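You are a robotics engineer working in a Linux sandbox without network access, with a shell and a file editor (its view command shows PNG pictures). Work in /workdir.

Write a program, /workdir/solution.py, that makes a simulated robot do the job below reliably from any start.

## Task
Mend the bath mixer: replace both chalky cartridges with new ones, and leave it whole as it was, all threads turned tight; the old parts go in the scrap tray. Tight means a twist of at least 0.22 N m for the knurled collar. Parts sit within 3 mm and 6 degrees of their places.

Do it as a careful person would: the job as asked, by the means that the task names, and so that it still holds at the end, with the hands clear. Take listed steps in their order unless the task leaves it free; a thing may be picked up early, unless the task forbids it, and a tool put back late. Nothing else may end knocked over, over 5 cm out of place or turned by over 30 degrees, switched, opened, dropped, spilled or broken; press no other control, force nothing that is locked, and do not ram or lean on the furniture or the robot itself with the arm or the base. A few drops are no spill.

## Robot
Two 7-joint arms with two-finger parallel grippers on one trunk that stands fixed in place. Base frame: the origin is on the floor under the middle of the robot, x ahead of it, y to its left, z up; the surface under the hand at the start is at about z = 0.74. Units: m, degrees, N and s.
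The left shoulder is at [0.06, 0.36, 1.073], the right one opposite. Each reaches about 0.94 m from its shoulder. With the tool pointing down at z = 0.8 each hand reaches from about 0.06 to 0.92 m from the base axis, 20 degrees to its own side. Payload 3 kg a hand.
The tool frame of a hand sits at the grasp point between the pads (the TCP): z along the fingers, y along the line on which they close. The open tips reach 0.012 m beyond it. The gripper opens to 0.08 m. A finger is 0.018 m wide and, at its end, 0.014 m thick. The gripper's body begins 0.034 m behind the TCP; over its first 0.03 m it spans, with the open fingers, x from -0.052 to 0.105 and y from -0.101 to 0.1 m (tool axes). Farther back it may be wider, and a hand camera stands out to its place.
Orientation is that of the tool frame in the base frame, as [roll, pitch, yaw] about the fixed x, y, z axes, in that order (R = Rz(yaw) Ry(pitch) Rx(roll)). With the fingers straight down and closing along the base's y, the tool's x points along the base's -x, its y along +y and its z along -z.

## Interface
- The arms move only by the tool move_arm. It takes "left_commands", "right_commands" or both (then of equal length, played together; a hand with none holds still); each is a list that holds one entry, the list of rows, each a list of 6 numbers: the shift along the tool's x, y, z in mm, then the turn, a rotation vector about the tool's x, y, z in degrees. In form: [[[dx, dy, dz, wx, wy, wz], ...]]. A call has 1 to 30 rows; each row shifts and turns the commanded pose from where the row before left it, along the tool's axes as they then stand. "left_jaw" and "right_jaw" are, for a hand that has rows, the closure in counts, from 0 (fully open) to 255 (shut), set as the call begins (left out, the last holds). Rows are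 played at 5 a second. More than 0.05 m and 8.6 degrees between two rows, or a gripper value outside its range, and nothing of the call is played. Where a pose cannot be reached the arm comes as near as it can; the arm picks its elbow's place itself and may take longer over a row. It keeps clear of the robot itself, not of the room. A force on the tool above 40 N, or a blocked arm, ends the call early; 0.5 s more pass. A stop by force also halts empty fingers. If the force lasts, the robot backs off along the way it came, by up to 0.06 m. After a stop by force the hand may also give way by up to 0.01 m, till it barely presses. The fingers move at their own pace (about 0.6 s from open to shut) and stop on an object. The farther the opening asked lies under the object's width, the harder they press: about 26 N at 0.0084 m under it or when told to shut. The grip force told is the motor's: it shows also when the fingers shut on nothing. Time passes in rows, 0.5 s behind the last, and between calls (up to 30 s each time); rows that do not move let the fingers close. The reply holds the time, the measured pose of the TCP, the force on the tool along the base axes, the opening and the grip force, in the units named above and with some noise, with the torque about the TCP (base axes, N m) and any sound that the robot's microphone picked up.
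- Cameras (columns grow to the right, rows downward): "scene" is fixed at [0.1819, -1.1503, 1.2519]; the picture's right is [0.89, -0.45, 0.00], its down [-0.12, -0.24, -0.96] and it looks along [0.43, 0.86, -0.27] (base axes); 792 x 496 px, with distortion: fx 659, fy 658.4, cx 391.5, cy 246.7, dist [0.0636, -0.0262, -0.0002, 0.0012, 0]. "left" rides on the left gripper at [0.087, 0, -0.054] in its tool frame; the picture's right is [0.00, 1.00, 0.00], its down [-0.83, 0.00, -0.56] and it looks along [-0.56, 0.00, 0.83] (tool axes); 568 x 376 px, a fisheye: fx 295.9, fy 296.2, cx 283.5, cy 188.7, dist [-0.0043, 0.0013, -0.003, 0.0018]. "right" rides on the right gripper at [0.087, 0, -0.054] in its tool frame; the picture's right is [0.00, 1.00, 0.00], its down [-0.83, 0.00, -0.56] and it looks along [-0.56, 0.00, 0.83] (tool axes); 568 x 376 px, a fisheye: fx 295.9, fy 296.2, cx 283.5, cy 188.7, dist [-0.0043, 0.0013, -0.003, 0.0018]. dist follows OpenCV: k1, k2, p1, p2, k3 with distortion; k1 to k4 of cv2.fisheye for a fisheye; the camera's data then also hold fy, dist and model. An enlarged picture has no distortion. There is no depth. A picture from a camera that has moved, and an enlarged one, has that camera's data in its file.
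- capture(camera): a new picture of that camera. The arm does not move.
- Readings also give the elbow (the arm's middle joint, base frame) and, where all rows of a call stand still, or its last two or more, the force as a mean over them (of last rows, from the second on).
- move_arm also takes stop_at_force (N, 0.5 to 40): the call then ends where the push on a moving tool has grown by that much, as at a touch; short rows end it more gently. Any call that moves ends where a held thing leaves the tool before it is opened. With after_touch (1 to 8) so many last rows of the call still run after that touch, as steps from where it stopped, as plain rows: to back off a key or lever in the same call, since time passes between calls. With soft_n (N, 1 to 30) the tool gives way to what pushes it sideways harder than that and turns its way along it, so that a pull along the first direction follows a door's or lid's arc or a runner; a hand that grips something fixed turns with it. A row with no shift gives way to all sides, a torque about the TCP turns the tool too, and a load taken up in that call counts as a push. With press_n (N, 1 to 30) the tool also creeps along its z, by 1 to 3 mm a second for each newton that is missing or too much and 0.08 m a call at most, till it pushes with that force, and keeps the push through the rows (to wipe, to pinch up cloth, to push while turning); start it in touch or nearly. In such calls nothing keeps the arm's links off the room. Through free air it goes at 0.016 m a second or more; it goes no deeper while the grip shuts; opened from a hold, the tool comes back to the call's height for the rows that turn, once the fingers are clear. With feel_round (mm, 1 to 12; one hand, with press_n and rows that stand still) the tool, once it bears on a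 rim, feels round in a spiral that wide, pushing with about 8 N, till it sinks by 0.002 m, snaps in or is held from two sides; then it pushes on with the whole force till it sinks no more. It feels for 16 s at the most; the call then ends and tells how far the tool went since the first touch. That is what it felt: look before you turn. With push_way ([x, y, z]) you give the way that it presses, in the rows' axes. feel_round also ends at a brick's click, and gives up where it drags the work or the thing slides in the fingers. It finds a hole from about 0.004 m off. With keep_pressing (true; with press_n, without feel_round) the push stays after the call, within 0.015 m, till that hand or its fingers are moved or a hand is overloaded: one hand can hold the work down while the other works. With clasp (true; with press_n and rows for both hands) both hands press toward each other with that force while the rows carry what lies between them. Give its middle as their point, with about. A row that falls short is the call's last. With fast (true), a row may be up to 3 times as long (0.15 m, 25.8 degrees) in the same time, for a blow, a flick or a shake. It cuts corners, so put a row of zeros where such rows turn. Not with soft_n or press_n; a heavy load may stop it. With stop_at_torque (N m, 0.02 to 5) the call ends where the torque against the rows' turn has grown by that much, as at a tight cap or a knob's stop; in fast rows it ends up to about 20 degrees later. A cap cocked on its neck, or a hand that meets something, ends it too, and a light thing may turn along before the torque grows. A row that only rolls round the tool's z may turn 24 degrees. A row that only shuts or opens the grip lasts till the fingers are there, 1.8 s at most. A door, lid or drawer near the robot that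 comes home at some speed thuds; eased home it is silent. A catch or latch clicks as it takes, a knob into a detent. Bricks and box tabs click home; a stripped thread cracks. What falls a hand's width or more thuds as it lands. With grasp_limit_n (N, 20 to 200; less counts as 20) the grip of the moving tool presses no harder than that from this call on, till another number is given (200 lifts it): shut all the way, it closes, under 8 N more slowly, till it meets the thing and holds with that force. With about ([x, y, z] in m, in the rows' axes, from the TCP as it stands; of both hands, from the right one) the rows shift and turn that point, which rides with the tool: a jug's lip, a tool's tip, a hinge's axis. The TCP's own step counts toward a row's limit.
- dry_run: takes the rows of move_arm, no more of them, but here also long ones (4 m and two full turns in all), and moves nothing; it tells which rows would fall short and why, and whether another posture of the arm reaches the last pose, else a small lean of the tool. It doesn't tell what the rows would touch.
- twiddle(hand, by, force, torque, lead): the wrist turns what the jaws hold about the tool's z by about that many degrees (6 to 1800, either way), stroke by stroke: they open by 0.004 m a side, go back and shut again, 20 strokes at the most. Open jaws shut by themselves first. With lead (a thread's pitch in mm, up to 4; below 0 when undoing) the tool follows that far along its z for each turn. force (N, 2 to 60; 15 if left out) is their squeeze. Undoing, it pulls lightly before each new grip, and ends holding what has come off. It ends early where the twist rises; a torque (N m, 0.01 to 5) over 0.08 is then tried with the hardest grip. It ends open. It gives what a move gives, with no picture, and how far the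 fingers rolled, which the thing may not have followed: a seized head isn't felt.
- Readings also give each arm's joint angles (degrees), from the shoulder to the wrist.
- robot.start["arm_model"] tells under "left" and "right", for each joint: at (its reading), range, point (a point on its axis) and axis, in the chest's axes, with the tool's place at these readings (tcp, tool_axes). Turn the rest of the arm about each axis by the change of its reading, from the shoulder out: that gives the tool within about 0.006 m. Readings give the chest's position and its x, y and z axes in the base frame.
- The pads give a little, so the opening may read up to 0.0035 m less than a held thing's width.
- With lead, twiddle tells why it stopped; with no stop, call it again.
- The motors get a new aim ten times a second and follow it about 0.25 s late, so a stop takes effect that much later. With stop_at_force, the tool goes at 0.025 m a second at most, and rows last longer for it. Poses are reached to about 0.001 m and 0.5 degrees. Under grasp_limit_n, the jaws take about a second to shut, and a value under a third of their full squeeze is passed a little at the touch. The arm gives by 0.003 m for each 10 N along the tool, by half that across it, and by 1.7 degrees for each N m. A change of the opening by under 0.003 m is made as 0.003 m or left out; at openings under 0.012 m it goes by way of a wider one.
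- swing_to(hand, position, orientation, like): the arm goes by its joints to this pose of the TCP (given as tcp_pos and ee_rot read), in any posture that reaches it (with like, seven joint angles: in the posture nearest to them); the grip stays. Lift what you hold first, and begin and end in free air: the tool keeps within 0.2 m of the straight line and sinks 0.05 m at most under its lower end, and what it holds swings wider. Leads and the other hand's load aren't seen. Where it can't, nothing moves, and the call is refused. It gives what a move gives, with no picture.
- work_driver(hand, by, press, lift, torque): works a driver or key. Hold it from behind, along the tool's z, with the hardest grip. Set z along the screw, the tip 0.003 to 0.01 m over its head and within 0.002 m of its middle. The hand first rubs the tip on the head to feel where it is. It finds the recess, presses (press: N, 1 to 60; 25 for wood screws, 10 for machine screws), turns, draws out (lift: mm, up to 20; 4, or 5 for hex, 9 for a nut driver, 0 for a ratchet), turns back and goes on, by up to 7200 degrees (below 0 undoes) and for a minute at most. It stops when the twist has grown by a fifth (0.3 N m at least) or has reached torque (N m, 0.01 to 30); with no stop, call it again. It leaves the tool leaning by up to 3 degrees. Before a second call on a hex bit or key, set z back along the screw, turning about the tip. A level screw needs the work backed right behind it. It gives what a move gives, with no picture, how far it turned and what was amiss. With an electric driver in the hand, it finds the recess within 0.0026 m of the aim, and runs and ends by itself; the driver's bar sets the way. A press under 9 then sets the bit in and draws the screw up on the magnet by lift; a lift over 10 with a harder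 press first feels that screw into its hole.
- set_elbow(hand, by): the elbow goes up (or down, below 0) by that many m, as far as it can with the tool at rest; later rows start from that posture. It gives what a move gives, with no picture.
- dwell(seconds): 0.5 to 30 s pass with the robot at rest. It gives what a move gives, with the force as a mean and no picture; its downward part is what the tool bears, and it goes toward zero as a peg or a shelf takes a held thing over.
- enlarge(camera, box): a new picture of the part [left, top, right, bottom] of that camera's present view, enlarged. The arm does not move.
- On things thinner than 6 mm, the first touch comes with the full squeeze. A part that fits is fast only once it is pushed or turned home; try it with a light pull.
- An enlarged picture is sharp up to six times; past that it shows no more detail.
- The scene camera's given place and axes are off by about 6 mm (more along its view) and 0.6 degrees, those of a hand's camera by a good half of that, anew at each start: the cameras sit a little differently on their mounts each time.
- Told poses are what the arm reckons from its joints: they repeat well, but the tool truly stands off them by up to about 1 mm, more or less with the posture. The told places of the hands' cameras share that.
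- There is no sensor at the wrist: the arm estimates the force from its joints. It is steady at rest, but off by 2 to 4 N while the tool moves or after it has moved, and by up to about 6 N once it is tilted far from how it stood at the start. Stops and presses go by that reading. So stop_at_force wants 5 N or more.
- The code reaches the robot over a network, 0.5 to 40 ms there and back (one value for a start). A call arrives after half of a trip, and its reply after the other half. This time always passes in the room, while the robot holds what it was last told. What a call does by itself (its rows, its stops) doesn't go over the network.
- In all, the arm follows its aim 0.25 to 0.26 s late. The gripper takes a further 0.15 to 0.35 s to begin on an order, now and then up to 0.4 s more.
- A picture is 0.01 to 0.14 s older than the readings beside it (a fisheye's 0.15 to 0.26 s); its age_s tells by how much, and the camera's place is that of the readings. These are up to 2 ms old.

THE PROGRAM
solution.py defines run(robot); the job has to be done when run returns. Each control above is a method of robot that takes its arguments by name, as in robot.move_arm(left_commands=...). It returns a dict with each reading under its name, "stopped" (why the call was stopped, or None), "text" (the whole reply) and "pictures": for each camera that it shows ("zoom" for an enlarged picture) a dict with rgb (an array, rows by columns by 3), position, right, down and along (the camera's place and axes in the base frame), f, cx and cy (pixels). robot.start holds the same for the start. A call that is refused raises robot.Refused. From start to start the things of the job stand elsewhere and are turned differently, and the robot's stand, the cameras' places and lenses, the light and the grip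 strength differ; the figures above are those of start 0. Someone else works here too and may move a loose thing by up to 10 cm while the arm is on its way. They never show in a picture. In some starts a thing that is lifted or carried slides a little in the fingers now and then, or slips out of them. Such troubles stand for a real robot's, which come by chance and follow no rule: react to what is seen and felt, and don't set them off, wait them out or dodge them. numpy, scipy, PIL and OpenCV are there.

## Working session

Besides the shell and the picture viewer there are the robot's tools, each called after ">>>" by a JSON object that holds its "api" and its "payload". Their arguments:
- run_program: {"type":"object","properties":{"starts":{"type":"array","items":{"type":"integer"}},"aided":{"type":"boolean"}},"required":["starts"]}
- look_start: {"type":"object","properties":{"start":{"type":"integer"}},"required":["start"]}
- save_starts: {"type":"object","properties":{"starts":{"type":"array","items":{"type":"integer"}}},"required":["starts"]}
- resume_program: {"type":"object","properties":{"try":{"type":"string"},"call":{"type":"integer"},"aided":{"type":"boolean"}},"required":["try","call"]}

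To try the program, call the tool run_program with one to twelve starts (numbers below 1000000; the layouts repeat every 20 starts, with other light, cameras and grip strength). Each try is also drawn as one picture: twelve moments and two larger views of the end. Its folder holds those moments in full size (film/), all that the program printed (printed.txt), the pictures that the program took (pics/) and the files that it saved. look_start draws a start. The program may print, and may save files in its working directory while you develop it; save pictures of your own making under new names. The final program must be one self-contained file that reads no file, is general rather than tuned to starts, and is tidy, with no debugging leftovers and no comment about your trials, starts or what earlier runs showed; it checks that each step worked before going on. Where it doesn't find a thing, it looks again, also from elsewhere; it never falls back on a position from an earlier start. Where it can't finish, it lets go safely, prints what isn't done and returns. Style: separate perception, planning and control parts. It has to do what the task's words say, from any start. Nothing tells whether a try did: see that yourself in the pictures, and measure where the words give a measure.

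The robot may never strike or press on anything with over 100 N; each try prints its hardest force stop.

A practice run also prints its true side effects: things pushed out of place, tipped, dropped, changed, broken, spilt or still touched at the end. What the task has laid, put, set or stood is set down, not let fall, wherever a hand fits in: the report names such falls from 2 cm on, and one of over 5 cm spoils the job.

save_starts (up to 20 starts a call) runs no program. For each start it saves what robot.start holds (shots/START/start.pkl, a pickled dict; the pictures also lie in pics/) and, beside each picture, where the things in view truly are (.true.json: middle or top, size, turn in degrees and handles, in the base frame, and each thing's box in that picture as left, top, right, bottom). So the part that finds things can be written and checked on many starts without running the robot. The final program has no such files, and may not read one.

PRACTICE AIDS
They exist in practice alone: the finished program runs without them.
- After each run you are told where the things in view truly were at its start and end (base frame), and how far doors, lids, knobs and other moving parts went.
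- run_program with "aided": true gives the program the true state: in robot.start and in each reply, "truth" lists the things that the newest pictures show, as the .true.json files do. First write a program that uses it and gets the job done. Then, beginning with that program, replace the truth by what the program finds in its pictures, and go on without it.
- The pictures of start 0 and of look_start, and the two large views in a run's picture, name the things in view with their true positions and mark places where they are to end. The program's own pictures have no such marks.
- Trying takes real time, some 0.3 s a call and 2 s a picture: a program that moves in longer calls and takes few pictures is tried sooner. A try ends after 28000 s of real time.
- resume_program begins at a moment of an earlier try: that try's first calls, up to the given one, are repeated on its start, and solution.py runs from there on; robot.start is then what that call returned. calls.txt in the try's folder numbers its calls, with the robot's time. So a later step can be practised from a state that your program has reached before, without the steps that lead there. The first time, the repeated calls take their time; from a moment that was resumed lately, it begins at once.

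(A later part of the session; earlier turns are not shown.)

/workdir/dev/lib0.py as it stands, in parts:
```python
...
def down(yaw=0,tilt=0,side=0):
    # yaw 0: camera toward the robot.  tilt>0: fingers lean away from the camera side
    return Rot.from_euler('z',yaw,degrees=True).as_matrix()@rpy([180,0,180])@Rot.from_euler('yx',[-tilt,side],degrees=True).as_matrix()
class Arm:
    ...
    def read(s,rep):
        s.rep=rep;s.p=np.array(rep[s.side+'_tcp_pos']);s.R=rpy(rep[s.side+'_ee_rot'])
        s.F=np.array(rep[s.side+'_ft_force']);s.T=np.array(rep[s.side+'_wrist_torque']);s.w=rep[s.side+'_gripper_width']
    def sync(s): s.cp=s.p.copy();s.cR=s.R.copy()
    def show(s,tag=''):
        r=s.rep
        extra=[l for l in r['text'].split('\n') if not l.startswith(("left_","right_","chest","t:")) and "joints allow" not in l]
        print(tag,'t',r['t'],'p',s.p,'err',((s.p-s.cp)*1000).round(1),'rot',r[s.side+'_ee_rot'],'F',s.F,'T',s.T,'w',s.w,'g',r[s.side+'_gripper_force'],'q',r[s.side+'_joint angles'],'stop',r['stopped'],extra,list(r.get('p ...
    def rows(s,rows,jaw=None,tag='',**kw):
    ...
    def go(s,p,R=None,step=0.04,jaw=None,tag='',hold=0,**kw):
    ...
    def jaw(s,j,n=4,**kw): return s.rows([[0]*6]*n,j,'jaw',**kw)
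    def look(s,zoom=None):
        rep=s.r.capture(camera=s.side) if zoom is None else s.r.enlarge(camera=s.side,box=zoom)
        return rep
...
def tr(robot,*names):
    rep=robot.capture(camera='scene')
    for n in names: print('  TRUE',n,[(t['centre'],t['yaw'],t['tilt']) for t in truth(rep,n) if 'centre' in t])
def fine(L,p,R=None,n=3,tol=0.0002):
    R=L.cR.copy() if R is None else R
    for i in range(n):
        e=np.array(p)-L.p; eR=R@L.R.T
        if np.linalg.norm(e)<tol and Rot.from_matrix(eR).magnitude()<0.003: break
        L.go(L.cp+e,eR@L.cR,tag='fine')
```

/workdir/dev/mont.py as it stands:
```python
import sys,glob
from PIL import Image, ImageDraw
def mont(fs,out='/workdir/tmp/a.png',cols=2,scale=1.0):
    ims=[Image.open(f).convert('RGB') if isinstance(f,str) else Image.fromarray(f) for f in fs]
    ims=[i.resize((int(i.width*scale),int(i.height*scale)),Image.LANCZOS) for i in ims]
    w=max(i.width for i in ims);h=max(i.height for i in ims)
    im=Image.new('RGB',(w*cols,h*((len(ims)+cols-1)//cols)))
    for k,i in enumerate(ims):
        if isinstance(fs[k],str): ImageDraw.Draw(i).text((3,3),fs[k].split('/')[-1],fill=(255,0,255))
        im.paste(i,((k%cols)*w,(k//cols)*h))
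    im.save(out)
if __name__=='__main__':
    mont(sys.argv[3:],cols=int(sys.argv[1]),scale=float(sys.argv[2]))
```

View /workdir/tmp/a.png

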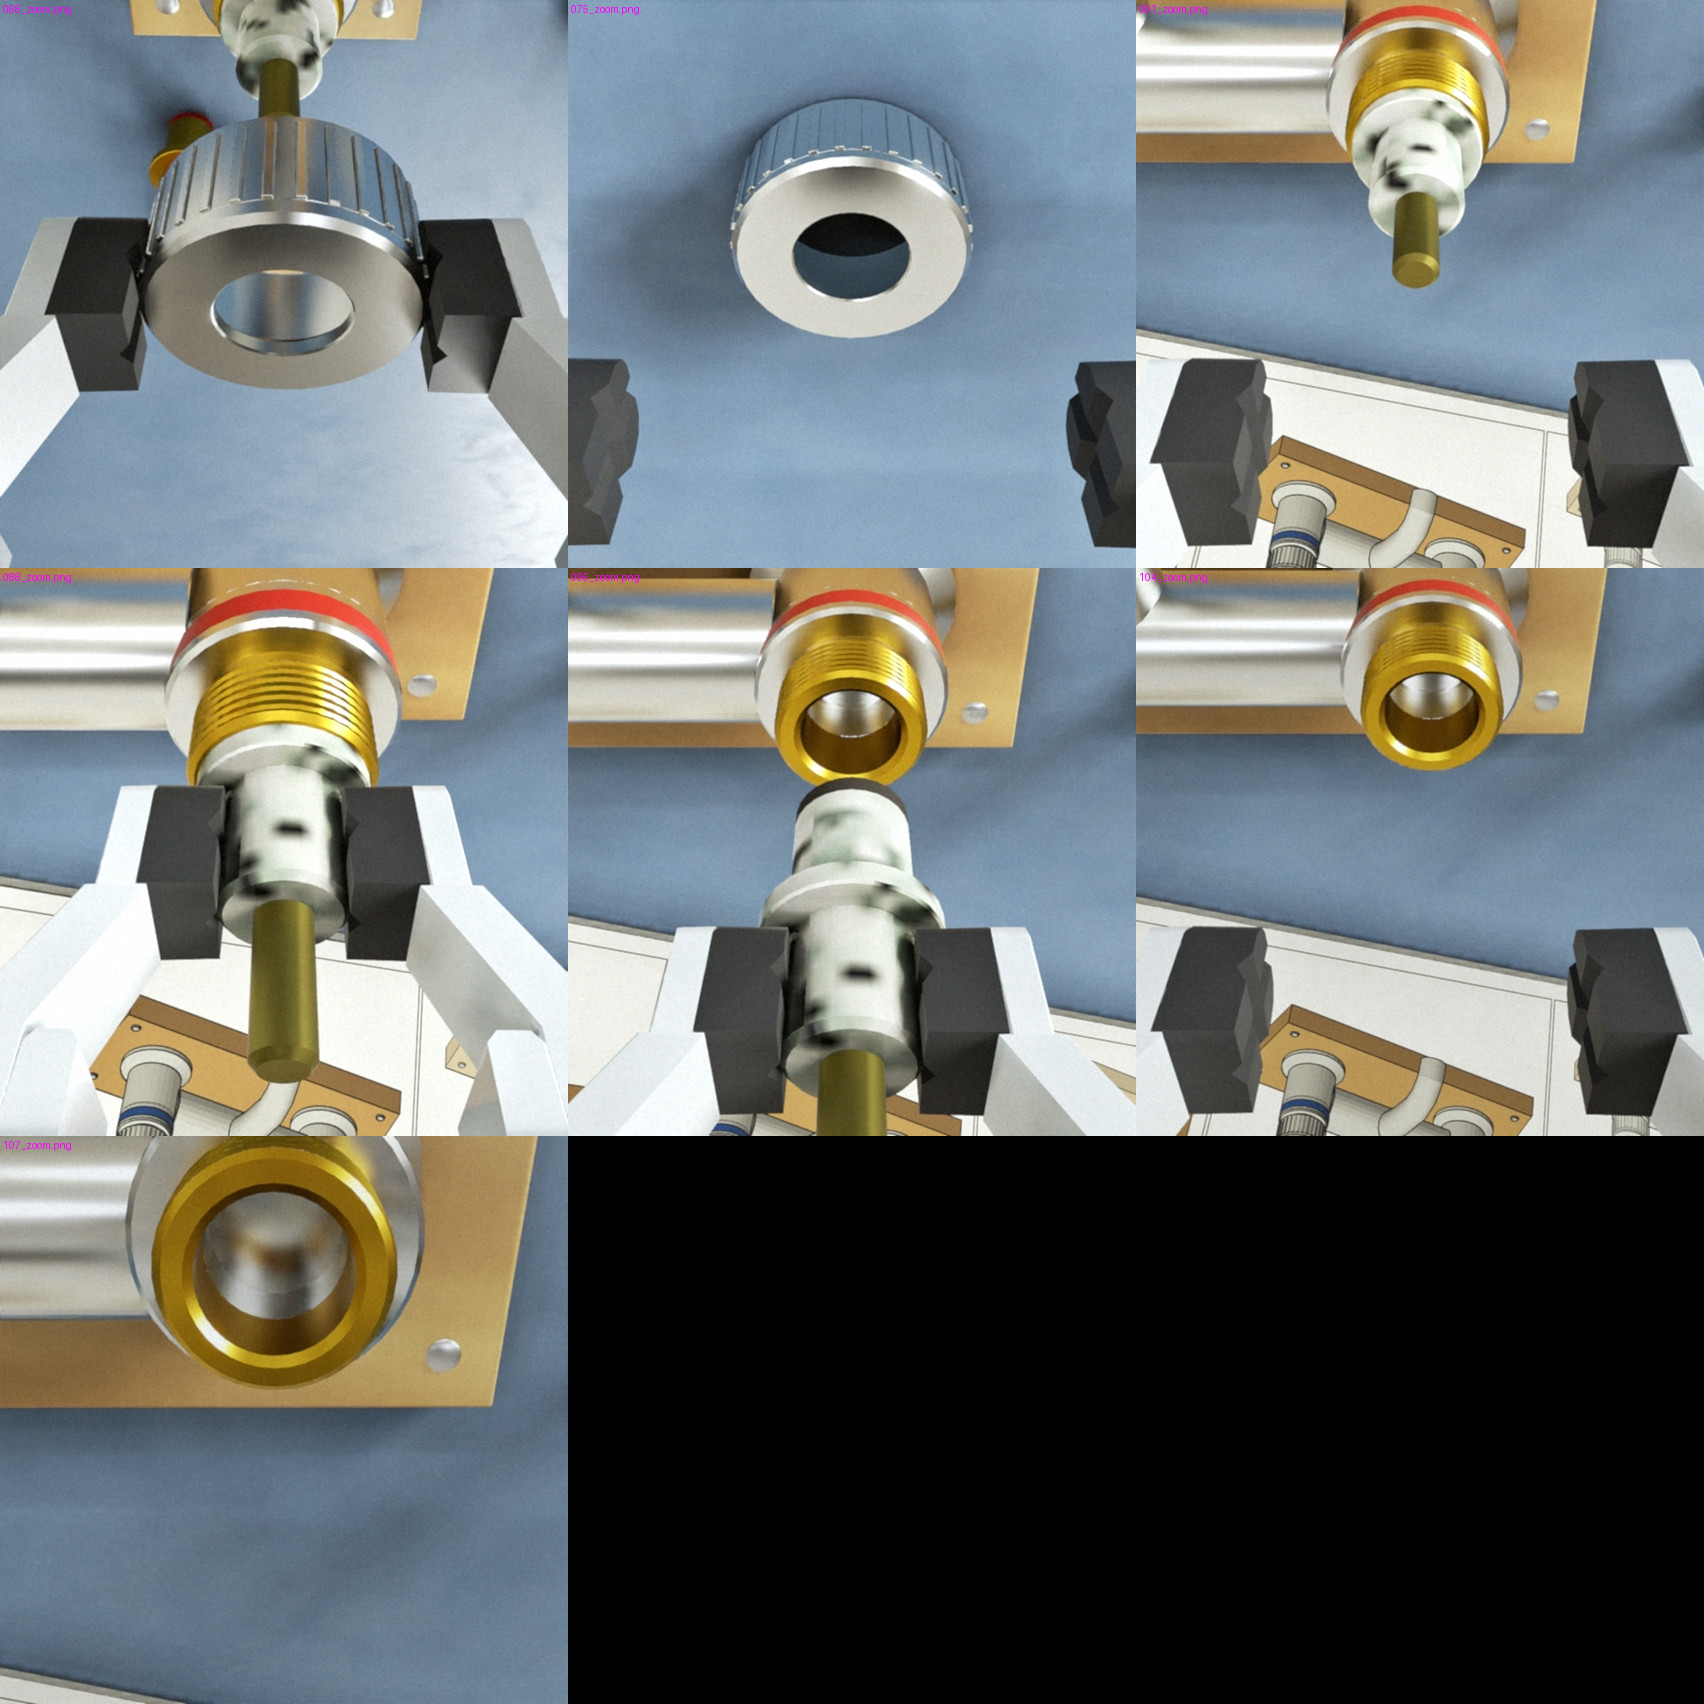

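```bash
cd /workdir; cat > /tmp/x.py <<'EOF'
def run(robot):
    L=Arm(robot,'left');R=Arm(robot,'right')
    L.cp=np.array([0.74,0.045,0.86]);L.cR=down(0)
    h=np.array([0.68,0.045,0])
    L.go(L.cp+[0,0,0.06])
    c=np.array([0.559,0.096,0])
    L.go(c+[0,0,0.92])
    L.go(c+[0,0,0.83])
    L.look([184,130,384,330])
    L.go(c+[0,0,0.782],step=0.02)
    fine(L,c+[0,0,0.782],down(0),1)
    L.look([184,176,384,376])
    L.jaw(255,6)
    L.look([184,176,384,376])
    L.go(L.cp+[0,0,0.10])
    L.go(h+[0,0,0.88])
    fine(L,h+[0,0,0.872],down(0),2)
    L.look([184,150,384,350])
    tr(robot,'brass cartridge')
    for i in range(19):
        L.go(L.cp-[0,0,0.002],tag='push',hold=1)
    tr(robot,'brass cartridge')
    L.look([184,176,384,376])
    L.go(L.cp+[0,0,0.005])
    L.jaw(60)
    L.go(L.cp+[0,0,0.06])
    L.look([184,130,384,330])
    c=np.array([0.47,0.25,0])
    L.go(c+[0,0,0.90])
    L.go(c+[0,0,0.77])
    fine(L,c+[0,0,0.760],down(0),2)
    L.jaw(255,6)
    L.go(c+[0,0,0.90])
    L.go(h+[0,0,0.90])
    fine(L,h+[0,0,0.89],down(0),2)
    L.look([184,150,384,350])
    tr(robot,'knurled collar')
    L.go(L.cp+[0,0,-0.06],step=0.004,stop_at_force=6)
    L.look([184,150,384,350])
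    tr(robot,'knurled collar')
EOF
cat dev/lib0.py /tmp/x.py > solution.py
```

```text
(no output)
```

>>> {"api": "resume_program", "payload": {"try": "runs/005_start3", "call": 91, "aided": true}}

```text
start 3: the program ran to its end; ended at 252 s after 54 calls; force stops 0; side effects: mixer collar hot is still touched; picture: runs/006_start3/film.png
truly, at the start (base frame, m): brass cartridge middle [0.714, 0.154, 0.772], turned 75.0 degrees; hot tap handle middle [0.68, 0.045, 0.863], turned -90.0 degrees; brass cartridge middle [0.559, 0.096, 0.772], turned -28.0 degrees; cold tap handle middle [0.68, -0.105, 0.863], turned -90.0 degrees; knurled collar middle [0.68, 0.045, 0.821], turned -90.0 degrees; knurled collar middle [0.68, -0.105, 0.821], turned -90.0 degrees; chalky cartridge middle [0.68, 0.045, 0.832], turned -90.0 degrees; chalky cartridge middle [0.68, -0.105, 0.832], turned -90.0 degrees; scrap tray top [0.563, -0.213, 0.744], turned -70.0 degrees; scrap tray middle [0.563, -0.213, 0.752], turned -70.0 degrees; spares block middle [0.69, 0.24, 0.749], turned -90.0 degrees
truly, at the end (base frame, m): brass cartridge middle [0.714, 0.154, 0.772], turned 75.0 degrees; hot tap handle middle [0.48, 0.148, 0.757], turned -90.0 degrees; brass cartridge middle [0.68, 0.045, 0.833], turned -29.0 degrees; cold tap handle middle [0.68, -0.105, 0.863], turned -90.0 degrees; knurled collar middle [0.68, 0.046, 0.839], turned 89.0 degrees; knurled collar middle [0.68, -0.105, 0.821], turned -90.0 degrees; chalky cartridge middle [0.561, -0.2, 0.776], turned -90.0 degrees; chalky cartridge middle [0.68, -0.105, 0.832], turned -90.0 degrees; scrap tray top [0.564, -0.214, 0.744], turned -70.0 degrees; spares block middle [0.69, 0.24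, 0.749], turned -90.0 degrees; leaflet middle [0.947, 0.011, 0.873], turned -106.0 degrees; scrap tray middle [0.564, -0.214, 0.752], turned -70.0 degrees
 rot [-179.7, 0.0, -180.0] F [-0.5  0.   1.4] T [-0.22  0.09  0.08] w 0.0608 g 0.0 q [21.4, -2.8, -6.4, 151.8, 0.0, 31.0, 15.0] stop None [] []
 (1.3s) t 240.4 p [0.4693 0.25   0.769 ] err [-0.7  0.  -1. ] rot [-179.7, 0.0, -180.0] F [0.8 2.4 1.8] T [-0.37  0.07  0.11] w 0.0608 g 0.2 q [19.0, 20.6, -2.6, 149.5, 7.1, 9.9, 9.6] stop None [] []
fine (0.5s) t 241.2 p [0.4695 0.251  0.7603] err [-1.2  1.  -0.7] rot [179.9, -0.2, -179.9] F [-0.2  1.4  0.6] T [-0.23 -0.01  0.26] w 0.0608 g 0.0 q [19.6, 22.3, -3.1, 148.8, 6.9, 9.2, 10.0] stop None [] []
fine (0.4s) t 242.0 p [0.4706 0.249  0.7603] err [-0.6  0.  -0.4] rot [179.9, -0.2, -179.9] F [-2.   1.8  1.6] T [-0.26 -0.2   0.27] w 0.0608 g 0.1 q [19.7, 22.4, -3.1, 148.6, 6.9, 9.3, 10.1] stop None [] []
jaw (1.8s) t 244.1 p [0.4707 0.2491 0.7604] err [-0.5  0.1 -0.3] rot [180.0, 0.2, -179.9] F [-0.2  0.8  1.7] T [-0.19 -0.07  0.28] w 0.0394 g 32.8 q [19.5, 22.4, -2.9, 148.8, 7.0, 8.7, 10.0] stop None [] []
 (1.8s) t 245.4 p [0.4685 0.2499 0.8996] err [-1.5 -0.1 -0.4] rot [180.0, 0.1, -179.9] F [ 0.6  0.2 -0.4] T [-0.04  0.11  0.13] w 0.0394 g 33.0 q [22.5, -3.1, -7.5, 152.0, -0.8, 30.9, 15.7] stop None [] []
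 (2.6s) t 247.5 p [0.6784 0.0447 0.8997] err [-1.6 -0.3 -0.3] rot [180.0, 0.2, -179.9] F [-0.6  2.8  1.6] T [-0.48  0.03  0.02] w 0.0394 g 32.9 q [28.5, 36.2, -1.8, 92.1, 1.3, 51.6, 26.4] stop None [] []
fine (0.9s) t 248.2 p [0.6806 0.0452 0.89  ] err [-1.  -0.1 -0.3] rot [-179.9, 0.1, -179.9] F [-0.2  0.5  0.6] T [-0.24 -0.05  0.15] w 0.0394 g 33.6 q [28.4, 37.3, -1.7, 91.8, 1.3, 50.8, 26.3] stop None [] []
fine (0.8s) t 248.9 p [0.6799 0.0455 0.89  ] err [-1.1  0.4 -0.3] rot [179.8, -0.3, 179.6] F [ 0.3 -0.1  1.1] T [-0.14  0.02  0.07] w 0.0394 g 33.5 q [28.3, 37.4, -1.7, 91.4, 1.2, 51.5, 25.8] stop None [] []
  TRUE knurled collar [([0.679, 0.045, 0.879], 89.0, 0), ([0.68, -0.105, 0.821], -90.0, 0)]
 (3.5s) t 252.2 p [0.6806 0.0458 0.8493] err [-0.4  0.7 19. ] rot [179.9, 0.1, 179.6] F [-1.9  1.1  0.5] T [-0.29 -0.3   0.13] w 0.0394 g 33.3 q [29.5, 41.1, -3.1, 91.8, 2.7, 47.1, 25.0] stop stopped in row 14 (left hand): the force on the tool changed by as much as was asked; the commanded pose now lies on the row's line, as far along as the tool got ["stopped in row 14 (left hand): the force on the tool changed by as much as was asked; the commanded pose now lies on the row's line, as far along as the tool got"] []
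  TRUE knurled collar [([0.68, 0.046, 0.839], 89.0, 1), ([0.68, -0.105, 0.821], -90.0, 0)]
```

```bash
cd /workdir; cat runs/006_start3/printed.txt | sed 's/ q \[[^]]*\]//' | cut -c1-170;  python3 dev/mont.py 4 0.75 $(ls runs/006_start3/pics/*zoom.png | sort ); tail -3 runs/006_start3/calls.txt
```

```text
 (0.7s) t 203.3 p [0.7386 0.0454 0.919 ] err [-1.4  0.4 -1. ] rot [179.9, 0.1, -180.0] F [0.4 1.2 1. ] T [-0.17  0.25  0.18] w 0.0421 g 0.0 stop None [] []
 (1.0s) t 204.8 p [0.5576 0.0964 0.9195] err [-1.4  0.4 -0.5] rot [-180.0, 0.3, 180.0] F [1.6 0.4 1.8] T [-0.08  0.16  0.16] w 0.0421 g 0.0 stop None [] []
 (0.7s) t 206.0 p [0.558  0.0965 0.8299] err [-1.   0.5 -0.1] rot [179.9, 0.1, -180.0] F [-0.4  2.8 -0.3] T [-0.42 -0.1   0.25] w 0.0421 g 0.1 stop None [] []
 (0.8s) t 207.1 p [0.5589 0.096  0.7818] err [-0.1  0.  -0.2] rot [179.9, 0.1, -180.0] F [-1.5  1.9  0.1] T [-0.34 -0.07  0.19] w 0.0421 g 0.1 stop None [] []
fine (0.5s) t 207.8 p [0.5585 0.0962 0.7816] err [-0.6  0.2 -0.6] rot [179.9, 0.1, -180.0] F [-1.2  1.7 -0.2] T [-0.33 -0.05  0.19] w 0.0421 g 0.1 stop None [] []
jaw (2.0s) t 209.9 p [0.5585 0.0961 0.7817] err [-0.6  0.1 -0.5] rot [179.9, 0.1, -180.0] F [-2.3  1.1  0.3] T [-0.34 -0.13  0.22] w 0.0173 g 33.2 stop None [] []
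 (1.4s) t 211.1 p [0.5574 0.0972 0.8815] err [-1.7  1.2 -0.7] rot [179.8, 0.0, -180.0] F [ 0.  -0.1 -0.8] T [-0.06  0.01  0.15] w 0.0173 g 33.0 stop None [] []
 (1.6s) t 212.4 p [0.6788 0.046  0.8801] err [-1.2  1.   0.1] rot [179.9, 0.1, -180.0] F [-1.5  0.8 -0.2] T [-0.22 -0.24  0.11] w 0.0173 g 33.2 stop None [] []
fine (1.0s) t 213.1 p [0.6797 0.0447 0.8717] err [-1.5  0.7 -0.2] rot [179.9, 0.1, -180.0] F [-1.8  2.5 -0.2] T [-0.41 -0.15  0.15] w 0.0173 g 33.3 stop None [] []
fine (1.3s) t 213.8 p [0.6801 0.045  0.8721] err [-1.4  0.7 -0.1] rot [-179.7, -0.1, 180.0] F [-0.6  2.7  0. ] T [-0.35 -0.07  0.08] w 0.0173 g 33.4 stop None [] []
  TRUE brass cartridge [([0.714, 0.154, 0.772], 75.0, 0), ([0.681, 0.045, 0.863], -28.0, 1)]
push (1.0s) t 214.7 p [0.6802 0.0451 0.87  ] err [-1.3  0.8 -0.2] rot [-179.7, -0.1, 180.0] F [ 0.9 -0.6  0.6] T [-0.03  0.08  0.05] w 0.0173 g 32.4 stop None [] []
push (1.3s) t 215.7 p [0.6805 0.0452 0.8682] err [-1.   0.9  0. ] rot [-179.7, -0.1, 180.0] F [ 0.4 -1.1  0.7] T [0.02 0.   0.07] w 0.0173 g 32.8 stop None [] []
push (1.2s) t 216.6 p [0.6803 0.0452 0.8658] err [-1.2  0.9 -0.4] rot [-179.7, -0.1, 180.0] F [0.  0.8 0.8] T [-0.16  0.01  0.1 ] w 0.0173 g 33.4 stop None [] []
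push (1.1s) t 217.5 p [0.6803 0.0451 0.8641] err [-1.2  0.8 -0.1] rot [-179.7, -0.1, 180.0] F [0.5 1.2 0.7] T [-0.21  0.09  0.1 ] w 0.0173 g 33.4 stop None [] []
push (1.1s) t 218.4 p [0.6804 0.0451 0.8638] err [-1.1  0.8  1.6] rot [-179.6, -0.1, -180.0] F [-1.   1.8  4.9] T [-0.19  0.1   0.1 ] w 0.0173 g 33.2 stop None [] []
push (1.2s) t 219.3 p [0.6804 0.0451 0.8638] err [-1.1  0.8  3.6] rot [-179.6, -0.1, -180.0] F [-2.6  2.7  8.9] T [-0.2   0.14  0.11] w 0.0173 g 33.1 stop None [] []
push (1.1s) t 220.2 p [0.681 0.045 0.864] err [-0.5  0.7  5.8] rot [-179.5, 0.0, -180.0] F [-2.5  2.7 12.1] T [-0.22  0.14  0.11] w 0.0169 g 33.5 stop None [] []
push (1.1s) t 221.1 p [0.6811 0.0451 0.8638] err [-0.4  0.8  7.6] rot [-179.5, 0.1, 180.0] F [-3.   3.1 14.8] T [-0.24  0.1   0.1 ] w 0.0169 g 32.8 stop None [] []
push (1.3s) t 222.0 p [0.681  0.045  0.8636] err [-0.5  0.7  9.4] rot [-179.6, 0.2, -179.9] F [-3.   4.6 16.8] T [-0.15  0.08  0.12] w 0.0171 g 33.3 stop None [] []
push (1.3s) t 222.9 p [0.6813 0.0451 0.8632] err [-0.2  0.8 11. ] rot [-179.6, 0.3, -179.9] F [-3.   5.3 19.5] T [-0.19  0.11  0.12] w 0.0173 g 33.0 stop None [] []
push (1.4s) t 223.8 p [0.681  0.045  0.8542] err [-0.5  0.7  4. ] rot [-179.7, 0.0, -180.0] F [-0.1  1.6  8.6] T [-0.13  0.11  0.13] w 0.0173 g 33.0 stop None [] []
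push (1.3s) t 224.7 p [0.681  0.045  0.8542] err [-0.5  0.7  6. ] rot [-179.6, 0.0, -180.0] F [-0.8  1.1 11.2] T [-0.11  0.14  0.13] w 0.0173 g 33.7 stop None [] []
push (1.3s) t 225.7 p [0.6811 0.0451 0.8539] err [-0.4  0.8  7.7] rot [-179.6, 0.0, -180.0] F [-1.7  1.8 13.8] T [-0.11  0.18  0.12] w 0.0173 g 33.2 stop None [] []
push (1.8s) t 226.6 p [0.6812 0.0449 0.8527] err [-0.3  0.6  8.5] rot [-179.7, 0.1, 180.0] F [-2.6  2.9 14.3] T [0.   0.13 0.07] w 0.0173 g 33.3 stop None [] []
push (1.4s) t 227.5 p [0.681  0.0447 0.8501] err [-0.5  0.4  7.9] rot [-179.6, 0.1, -180.0] F [-3.5  3.2 16.1] T [-0.03  0.04  0.03] w 0.0173 g 33.2 stop None [] []
push (1.6s) t 228.4 p [0.6808 0.0449 0.8478] err [-0.7  0.6  7.6] rot [-179.6, 0.1, -179.9] F [-2.5  3.3 16.1] T [-0.04  0.08 -0.01] w 0.0173 g 33.3 stop None [] []
push (1.7s) t 229.3 p [0.681  0.045  0.8456] err [-0.5  0.7  7.4] rot [-179.6, 0.1, -180.0] F [-3.5  2.1 15. ] T [-0.03  0.11 -0.03] w 0.0173 g 32.5 stop None [] []
push (1.6s) t 230.2 p [0.6807 0.045  0.8442] err [-0.8  0.7  8. ] rot [-179.6, 0.1, -179.9] F [-2.2  3.  15.6] T [ 0.01  0.17 -0.04] w 0.0173 g 33.1 stop None [] []
push (1.6s) t 231.1 p [0.6805 0.045  0.8421] err [-1.   0.7  7.9] rot [-179.6, 0.1, -179.9] F [-2.7  3.3 14. ] T [-0.01  0.13 -0.07] w 0.0173 g 32.6 stop None [] []
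  TRUE brass cartridge [([0.714, 0.154, 0.772], 75.0, 0), ([0.681, 0.045, 0.833], -29.0, 2)]
 (1.2s) t 231.8 p [0.6805 0.045  0.8421] err [-1.   0.7  2.9] rot [-179.7, 0.1, -179.9] F [-1.8  2.8  6.2] T [-0.05  0.01 -0.07] w 0.0173 g 33.1 stop None [] []
jaw (3.2s) t 234.6 p [0.6806 0.0449 0.8422] err [-0.9  0.6  3. ] rot [-179.7, 0.0, -180.0] F [-0.2 -0.2  1. ] T [-0.03  0.06 -0.07] w 0.0608 g 0.0 stop None [] []
 (0.7s) t 235.5 p [0.6796 0.0444 0.8984] err [-1.9  0.1 -0.8] rot [-179.7, 0.0, -180.0] F [-1.   0.3  0.3] T [-0.22 -0.13  0.01] w 0.0608 g 0.0 stop None [] []
 (2.0s) t 238.4 p [0.4693 0.2495 0.8993] err [-0.7 -0.5 -0.7] rot [-179.7, 0.0, -180.0] F [-0.5  0.   1.4] T [-0.22  0.09  0.08] w 0.0608 g 0.0 stop None [] []
 (1.3s) t 240.4 p [0.4693 0.25   0.769 ] err [-0.7  0.  -1. ] rot [-179.7, 0.0, -180.0] F [0.8 2.4 1.8] T [-0.37  0.07  0.11] w 0.0608 g 0.2 stop None [] []
fine (0.5s) t 241.2 p [0.4695 0.251  0.7603] err [-1.2  1.  -0.7] rot [179.9, -0.2, -179.9] F [-0.2  1.4  0.6] T [-0.23 -0.01  0.26] w 0.0608 g 0.0 stop None [] []
fine (0.4s) t 242.0 p [0.4706 0.249  0.7603] err [-0.6  0.  -0.4] rot [179.9, -0.2, -179.9] F [-2.   1.8  1.6] T [-0.26 -0.2   0.27] w 0.0608 g 0.1 stop None [] []
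jaw (1.8s) t 244.1 p [0.4707 0.2491 0.7604] err [-0.5  0.1 -0.3] rot [180.0, 0.2, -179.9] F [-0.2  0.8  1.7] T [-0.19 -0.07  0.28] w 0.0394 g 32.8 stop None [] []
 (1.8s) t 245.4 p [0.4685 0.2499 0.8996] err [-1.5 -0.1 -0.4] rot [180.0, 0.1, -179.9] F [ 0.6  0.2 -0.4] T [-0.04  0.11  0.13] w 0.0394 g 33.0 stop None [] []
 (2.6s) t 247.5 p [0.6784 0.0447 0.8997] err [-1.6 -0.3 -0.3] rot [180.0, 0.2, -179.9] F [-0.6  2.8  1.6] T [-0.48  0.03  0.02] w 0.0394 g 32.9 stop None [] []
fine (0.9s) t 248.2 p [0.6806 0.0452 0.89  ] err [-1.  -0.1 -0.3] rot [-179.9, 0.1, -179.9] F [-0.2  0.5  0.6] T [-0.24 -0.05  0.15] w 0.0394 g 33.6 stop None [] []
fine (0.8s) t 248.9 p [0.6799 0.0455 0.89  ] err [-1.1  0.4 -0.3] rot [179.8, -0.3, 179.6] F [ 0.3 -0.1  1.1] T [-0.14  0.02  0.07] w 0.0394 g 33.5 stop None [] []
  TRUE knurled collar [([0.679, 0.045, 0.879], 89.0, 0), ([0.68, -0.105, 0.821], -90.0, 0)]
 (3.5s) t 252.2 p [0.6806 0.0458 0.8493] err [-0.4  0.7 19. ] rot [179.9, 0.1, 179.6] F [-1.9  1.1  0.5] T [-0.29 -0.3   0.13] w 0.0394 g 33.3 stop stopped in row 14 (lef
  TRUE knurled collar [([0.68, 0.046, 0.839], 89.0, 1), ([0.68, -0.105, 0.821], -90.0, 0)]
143 252.2 s move_arm
144 252.2 s enlarge
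145 252.3 s capture
```

View /workdir/tmp/a.png

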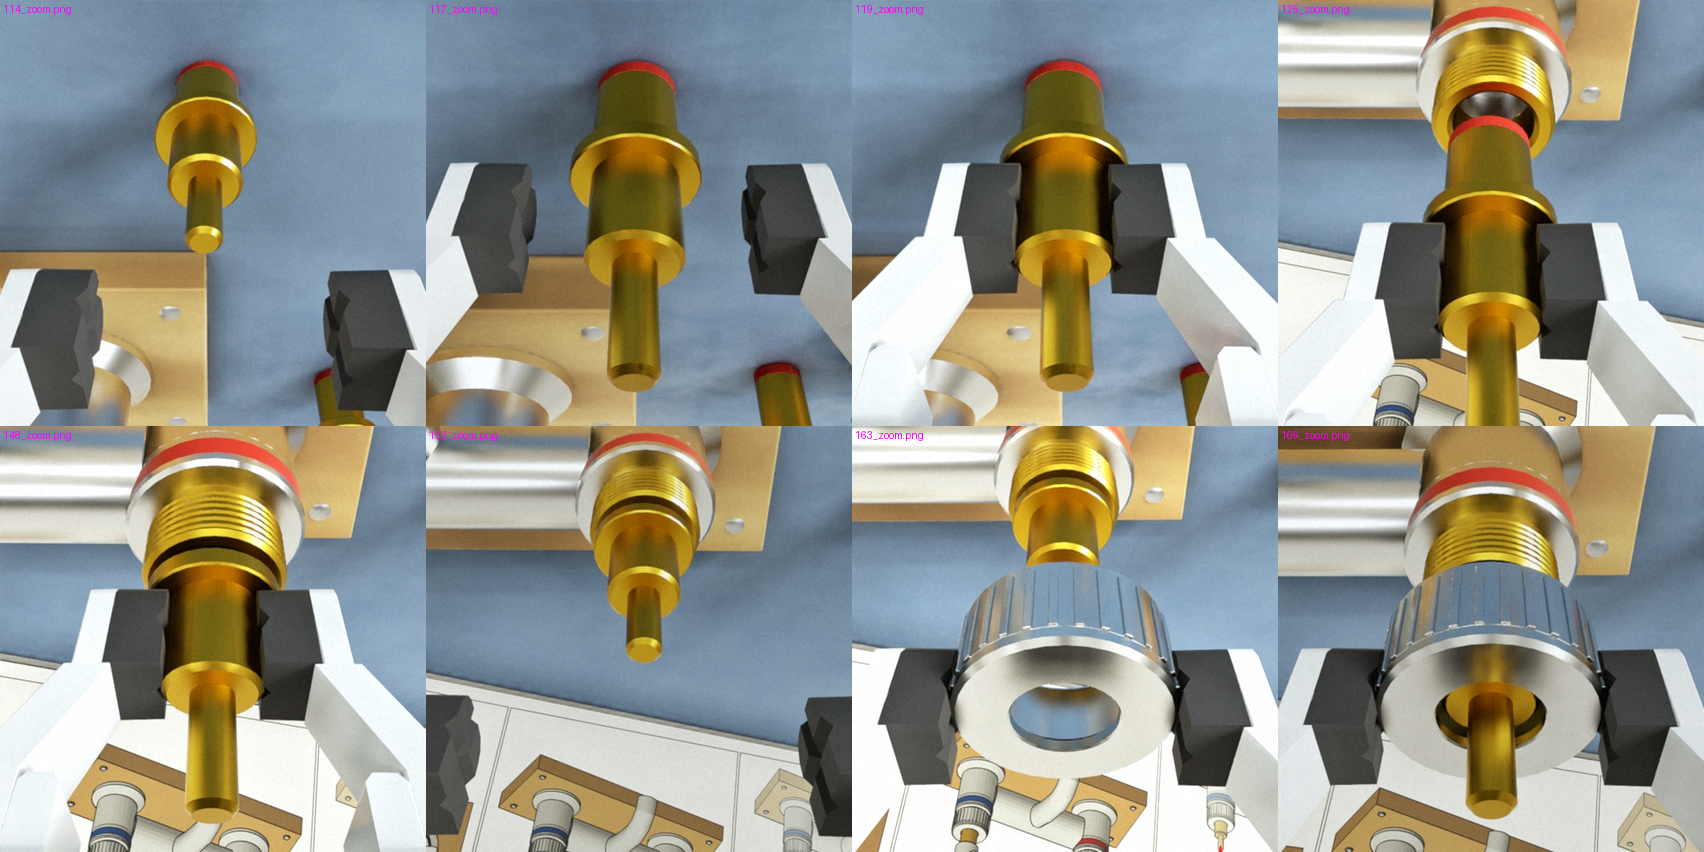

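```bash
cd /workdir; cat > /tmp/x.py <<'EOF'
def run(robot):
    L=Arm(robot,'left');R=Arm(robot,'right')
    h=np.array([0.68,0.045,0])
    L.rows([[0]*6]*5,press_n=8,feel_round=2,tag='feel');L.sync()
    tr(robot,'knurled collar','brass cartridge')
    L.rows([[0]*6]*10,press_n=6,tag='press');L.sync()
    tr(robot,'knurled collar','brass cartridge')
    L.look([184,150,384,350])
    for i in range(3):
        t=time.time()
        rep=robot.twiddle(hand='left',by=720,force=30,lead=2,torque=0.35)
        L.read(rep);L.show('tw %.1f'%(time.time()-t))
        tr(robot,'knurled collar','brass cartridge')
        L.look([184,150,384,350])
        if rep['stopped']: break
EOF
cat dev/lib0.py /tmp/x.py > solution.py
```

```text
(no output)
```

>>> {"api": "resume_program", "payload": {"try": "runs/006_start3", "call": 145, "aided": true}}

```text
start 3: the program ran to its end; ended at 343 s after 11 calls; force stops 0; side effects: none; picture: runs/007_start3/film.png
truly, at the start (base frame, m): brass cartridge middle [0.714, 0.154, 0.772], turned 75.0 degrees; hot tap handle middle [0.68, 0.045, 0.863], turned -90.0 degrees; brass cartridge middle [0.559, 0.096, 0.772], turned -28.0 degrees; cold tap handle middle [0.68, -0.105, 0.863], turned -90.0 degrees; knurled collar middle [0.68, 0.045, 0.821], turned -90.0 degrees; knurled collar middle [0.68, -0.105, 0.821], turned -90.0 degrees; chalky cartridge middle [0.68, 0.045, 0.832], turned -90.0 degrees; chalky cartridge middle [0.68, -0.105, 0.832], turned -90.0 degrees; scrap tray top [0.563, -0.213, 0.744], turned -70.0 degrees; scrap tray middle [0.563, -0.213, 0.752], turned -70.0 degrees; spares block middle [0.69, 0.24, 0.749], turned -90.0 degrees
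truly, at the end (base frame, m): brass cartridge middle [0.714, 0.154, 0.772], turned 75.0 degrees; hot tap handle middle [0.48, 0.148, 0.757], turned -90.0 degrees; brass cartridge middle [0.68, 0.045, 0.832], turned -31.0 degrees; cold tap handle middle [0.68, -0.105, 0.863], turned -90.0 degrees; knurled collar middle [0.68, 0.045, 0.821], turned 81.0 degrees; knurled collar middle [0.68, -0.105, 0.821], turned -90.0 degrees; chalky cartridge middle [0.561, -0.2, 0.776], turned -90.0 degrees; chalky cartridge middle [0.68, -0.105, 0.832], turned -90.0 degrees; scrap tray top [0.564, -0.214, 0.744], turned -70.0 degrees; spares block middle [0.69, 0.24, 0.749], turned -90.0 degrees; leaflet middle [0.947, 0.011, 0.873], turned -106.0 degrees; scrap tray middle [0.564, -0.214, 0.752], turned -70.0 degrees
feel (11.9s) t 259.1 p [0.68   0.045  0.8382] err [ -0.4  -0.7 -11.4] rot [179.9, 0.2, 179.6] F [-1.   1.9  0.9] T [-0.32 -0.11  0.03] w 0.0394 g 32.9 q [29.5, 42.2, -3.0, 91.8, 2.5, 46.0, 25.2] stop stopped in row 5 (left hand): it sank and bears again, or is held from two sides; the commanded pose is now the measured one ['the left tool went since the first touch: [-0.0001, 0.0, -0.0001]', 'stopped in row 5 (left hand): it sank and bears again, or is held from two sides; the commanded pose is now the measured one'] []
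  TRUE knurled collar [([0.68, 0.045, 0.827], 88.0, 0), ([0.68, -0.105, 0.821], -90.0, 0)]
  TRUE brass cartridge [([0.714, 0.154, 0.772], 75.0, 0), ([0.68, 0.045, 0.833], -29.0, 1)]
press (3.4s) t 261.6 p [0.68   0.045  0.8382] err [0. 0. 0.] rot [179.8, 0.2, 179.6] F [-3.9  3.2  6.3] T [-0.23 -0.09  0.02] w 0.0394 g 32.9 q [29.5, 42.2, -3.0, 91.8, 2.5, 46.0, 25.2] stop None [] []
  TRUE knurled collar [([0.68, 0.045, 0.827], 88.0, 0), ([0.68, -0.105, 0.821], -90.0, 0)]
  TRUE brass cartridge [([0.714, 0.154, 0.772], 75.0, 0), ([0.68, 0.045, 0.833], -29.0, 1)]
tw 45.7 t 303.6 p [0.6806 0.0451 0.8349] err [ 0.6  0.1 -3.3] rot [179.6, -0.4, -0.4] F [-0.6  1.2 -0.4] T [-0.35 -0.13  0.16] w 0.0605 g 0.0 q [0.7, 47.9, 31.7, 90.8, -30.5, 49.6, -136.6] stop None ['fingers rolled: 720.0', 'strokes: 5'] []
  TRUE knurled collar [([0.68, 0.045, 0.823], 87.0, 0), ([0.68, -0.105, 0.821], -90.0, 0)]
  TRUE brass cartridge [([0.714, 0.154, 0.772], 75.0, 0), ([0.68, 0.045, 0.833], -29.0, 1)]
tw 52.4 t 342.6 p [0.6805 0.0451 0.8337] err [ 0.5  0.1 -4.5] rot [-180.0, -0.5, 1.5] F [2.  0.3 2.1] T [-0.24  0.27  0.13] w 0.0599 g 0.0 q [1.0, 48.0, 31.4, 90.7, -30.8, 49.7, -134.4] stop the twist at the wrist rose to the torque asked for ['fingers rolled: 400.0', 'strokes: 4', 'stopped: the twist at the wrist rose to the torque asked for'] []
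  TRUE knurled collar [([0.68, 0.045, 0.821], 81.0, 0), ([0.68, -0.105, 0.821], -90.0, 0)]
  TRUE brass cartridge [([0.714, 0.154, 0.772], 75.0, 0), ([0.68, 0.045, 0.832], -31.0, 0)]
```

```bash
cd /workdir; cat runs/007_start3/printed.txt | sed 's/ q \[[^]]*\]//' | cut -c1-500;  python3 dev/mont.py 4 0.75 $(ls runs/007_start3/pics/*zoom.png | sort ); tail -3 runs/007_start3/calls.txt
```

```text
feel (11.9s) t 259.1 p [0.68   0.045  0.8382] err [ -0.4  -0.7 -11.4] rot [179.9, 0.2, 179.6] F [-1.   1.9  0.9] T [-0.32 -0.11  0.03] w 0.0394 g 32.9 stop stopped in row 5 (left hand): it sank and bears again, or is held from two sides; the commanded pose is now the measured one ['the left tool went since the first touch: [-0.0001, 0.0, -0.0001]', 'stopped in row 5 (left hand): it sank and bears again, or is held from two sides; the commanded pose is now the measured one'] []
  TRUE knurled collar [([0.68, 0.045, 0.827], 88.0, 0), ([0.68, -0.105, 0.821], -90.0, 0)]
  TRUE brass cartridge [([0.714, 0.154, 0.772], 75.0, 0), ([0.68, 0.045, 0.833], -29.0, 1)]
press (3.4s) t 261.6 p [0.68   0.045  0.8382] err [0. 0. 0.] rot [179.8, 0.2, 179.6] F [-3.9  3.2  6.3] T [-0.23 -0.09  0.02] w 0.0394 g 32.9 stop None [] []
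  TRUE knurled collar [([0.68, 0.045, 0.827], 88.0, 0), ([0.68, -0.105, 0.821], -90.0, 0)]
  TRUE brass cartridge [([0.714, 0.154, 0.772], 75.0, 0), ([0.68, 0.045, 0.833], -29.0, 1)]
tw 45.7 t 303.6 p [0.6806 0.0451 0.8349] err [ 0.6  0.1 -3.3] rot [179.6, -0.4, -0.4] F [-0.6  1.2 -0.4] T [-0.35 -0.13  0.16] w 0.0605 g 0.0 stop None ['fingers rolled: 720.0', 'strokes: 5'] []
  TRUE knurled collar [([0.68, 0.045, 0.823], 87.0, 0), ([0.68, -0.105, 0.821], -90.0, 0)]
  TRUE brass cartridge [([0.714, 0.154, 0.772], 75.0, 0), ([0.68, 0.045, 0.833], -29.0, 1)]
tw 52.4 t 342.6 p [0.6805 0.0451 0.8337] err [ 0.5  0.1 -4.5] rot [-180.0, -0.5, 1.5] F [2.  0.3 2.1] T [-0.24  0.27  0.13] w 0.0599 g 0.0 stop the twist at the wrist rose to the torque asked for ['fingers rolled: 400.0', 'strokes: 4', 'stopped: the twist at the wrist rose to the torque asked for'] []
  TRUE knurled collar [([0.68, 0.045, 0.821], 81.0, 0), ([0.68, -0.105, 0.821], -90.0, 0)]
  TRUE brass cartridge [([0.714, 0.154, 0.772], 75.0, 0), ([0.68, 0.045, 0.832], -31.0, 0)]
154 342.6 s twiddle
155 342.6 s capture
156 342.6 s enlarge
```

```bash
cd /workdir; cat > /tmp/x.py <<'EOF'
def run(robot):
    L=Arm(robot,'left');R=Arm(robot,'right')
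    h=np.array([0.68,0.045,0])
    L.go(h+[0,0,0.833],down(-170))
    L.go(h+[0,0,0.833],down(-10))
    fine(L,h+[0,0,0.833],down(0),2)
    L.rows([[0,0,0,0,0,3]])
    L.rows([[0]*6]*4)
    L.jaw(255,6)
    for i in range(14):
        L.rows([[0,0,0,0,0,1.5]]+[[0]*6]*3,tag='tight')
        if i%2: tr(robot,'knurled collar')
    L.jaw(0)
    tr(robot,'knurled collar')
    L.jaw(255,6)
    for i in range(14):
        L.rows([[0,0,0,0,0,-1.5]]+[[0]*6]*3,tag='loose')
        if i%2: tr(robot,'knurled collar')
EOF
cat dev/lib0.py /tmp/x.py > solution.py
```

```text
(no output)
```

>>> {"api": "resume_program", "payload": {"try": "runs/007_start3", "call": 156, "aided": true}}

```text
start 3: the program ran to its end; ended at 395 s after 52 calls; force stops 0; side effects: mixer collar hot is still touched; picture: runs/008_start3/film.png
truly, at the start (base frame, m): brass cartridge middle [0.714, 0.154, 0.772], turned 75.0 degrees; hot tap handle middle [0.68, 0.045, 0.863], turned -90.0 degrees; brass cartridge middle [0.559, 0.096, 0.772], turned -28.0 degrees; cold tap handle middle [0.68, -0.105, 0.863], turned -90.0 degrees; knurled collar middle [0.68, 0.045, 0.821], turned -90.0 degrees; knurled collar middle [0.68, -0.105, 0.821], turned -90.0 degrees; chalky cartridge middle [0.68, 0.045, 0.832], turned -90.0 degrees; chalky cartridge middle [0.68, -0.105, 0.832], turned -90.0 degrees; scrap tray top [0.563, -0.213, 0.744], turned -70.0 degrees; scrap tray middle [0.563, -0.213, 0.752], turned -70.0 degrees; spares block middle [0.69, 0.24, 0.749], turned -90.0 degrees
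truly, at the end (base frame, m): brass cartridge middle [0.714, 0.154, 0.772], turned 75.0 degrees; hot tap handle middle [0.48, 0.148, 0.757], turned -90.0 degrees; brass cartridge middle [0.68, 0.045, 0.832], turned -31.0 degrees; cold tap handle middle [0.68, -0.105, 0.863], turned -90.0 degrees; knurled collar middle [0.68, 0.045, 0.822], turned 101.0 degrees; knurled collar middle [0.68, -0.105, 0.821], turned -90.0 degrees; chalky cartridge middle [0.561, -0.2, 0.776], turned -90.0 degrees; chalky cartridge middle [0.68, -0.105, 0.832], turned -90.0 degrees; scrap tray top [0.564, -0.214, 0.744], turned -70.0 degrees; spares block middle [0.69, 0.24, 0.749], turned -90.0 degrees; leaflet middle [0.947, 0.011, 0.873], turned -106.0 degrees; scrap tray middle [0.564, -0.214, 0.752], turned -70.0 degrees
.0451 0.832 ] err [-0.1  0.6 -0.4] rot [179.9, 0.1, 163.4] F [-0.8 -1.1  1.7] T [ 0.05 -0.19  0.25] w 0.0383 g 33.0 q [24.7, 42.8, 2.6, 91.6, -2.7, 45.5, 11.9] stop None [] []
loose (3.3s) t 384.2 p [0.6803 0.0451 0.832 ] err [-0.1  0.6 -0.4] rot [-180.0, 0.1, 164.9] F [-0.6  0.   1. ] T [ 0.09 -0.13  0.14] w 0.0383 g 33.0 q [24.9, 42.8, 2.4, 91.6, -2.4, 45.5, 13.2] stop None [] []
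  TRUE knurled collar [([0.68, 0.045, 0.821], 89.0, 0), ([0.68, -0.105, 0.821], -90.0, 0)]
loose (2.8s) t 385.6 p [0.6803 0.0451 0.832 ] err [-0.1  0.6 -0.4] rot [-180.0, 0.1, 166.4] F [-2.   1.1  2.7] T [-0.24 -0.11  0.12] w 0.0383 g 33.5 q [25.1, 42.8, 2.1, 91.6, -2.1, 45.5, 14.6] stop None [] []
loose (2.5s) t 386.9 p [0.6803 0.0451 0.832 ] err [-0.1  0.6 -0.4] rot [180.0, 0.1, 167.9] F [-0.6  2.   2.6] T [-0.29 -0.01  0.11] w 0.0383 g 32.8 q [25.3, 42.8, 1.9, 91.6, -1.8, 45.5, 15.9] stop None [] []
  TRUE knurled collar [([0.68, 0.045, 0.822], 92.0, 0), ([0.68, -0.105, 0.821], -90.0, 0)]
loose (2.5s) t 388.2 p [0.6803 0.0451 0.832 ] err [-0.1  0.6 -0.4] rot [-180.0, 0.2, 169.7] F [0.9 0.6 1.6] T [-0.25 -0.2   0.11] w 0.0383 g 33.4 q [25.6, 42.8, 1.5, 91.6, -1.5, 45.4, 17.5] stop None [] []
loose (2.3s) t 389.5 p [0.6803 0.0451 0.832 ] err [-0.1  0.6 -0.4] rot [-180.0, 0.1, 170.9] F [-1.   1.6  2. ] T [-0.34 -0.14  0.1 ] w 0.0383 g 32.6 q [25.8, 42.8, 1.3, 91.6, -1.3, 45.4, 18.5] stop None [] []
  TRUE knurled collar [([0.68, 0.045, 0.822], 95.0, 0), ([0.68, -0.105, 0.821], -90.0, 0)]
loose (2.4s) t 390.9 p [0.6803 0.0452 0.832 ] err [-0.1  0.7 -0.4] rot [-180.0, 0.2, 172.4] F [1.3 0.3 1.7] T [-0.28  0.    0.1 ] w 0.0383 g 32.8 q [26.0, 42.8, 1.0, 91.7, -1.0, 45.4, 19.9] stop None [] []
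loose (2.3s) t 392.2 p [0.6803 0.0452 0.832 ] err [-0.1  0.7 -0.4] rot [180.0, 0.2, 173.9] F [-1.7  0.5  3.2] T [-0.14  0.1   0.14] w 0.0383 g 32.2 q [26.3, 42.8, 0.7, 91.7, -0.8, 45.4, 21.2] stop None [] []
  TRUE knurled collar [([0.68, 0.045, 0.822], 98.0, 0), ([0.68, -0.105, 0.821], -90.0, 0)]
loose (2.8s) t 393.5 p [0.6803 0.0452 0.832 ] err [-0.1  0.7 -0.4] rot [180.0, 0.2, 175.7] F [-0.2  1.5  2.2] T [-0.28  0.2   0.17] w 0.0383 g 33.2 q [26.6, 42.8, 0.4, 91.7, -0.5, 45.4, 22.9] stop None [] []
loose (2.5s) t 394.8 p [0.6803 0.0452 0.8321] err [-0.1  0.7 -0.3] rot [180.0, 0.2, 176.8] F [1.9 0.2 2.1] T [-0.33  0.05  0.24] w 0.0383 g 33.3 q [26.8, 42.8, 0.2, 91.7, -0.3, 45.4, 23.9] stop None [] []
  TRUE knurled collar [([0.68, 0.045, 0.822], 101.0, 0), ([0.68, -0.105, 0.821], -90.0, 0)]
```

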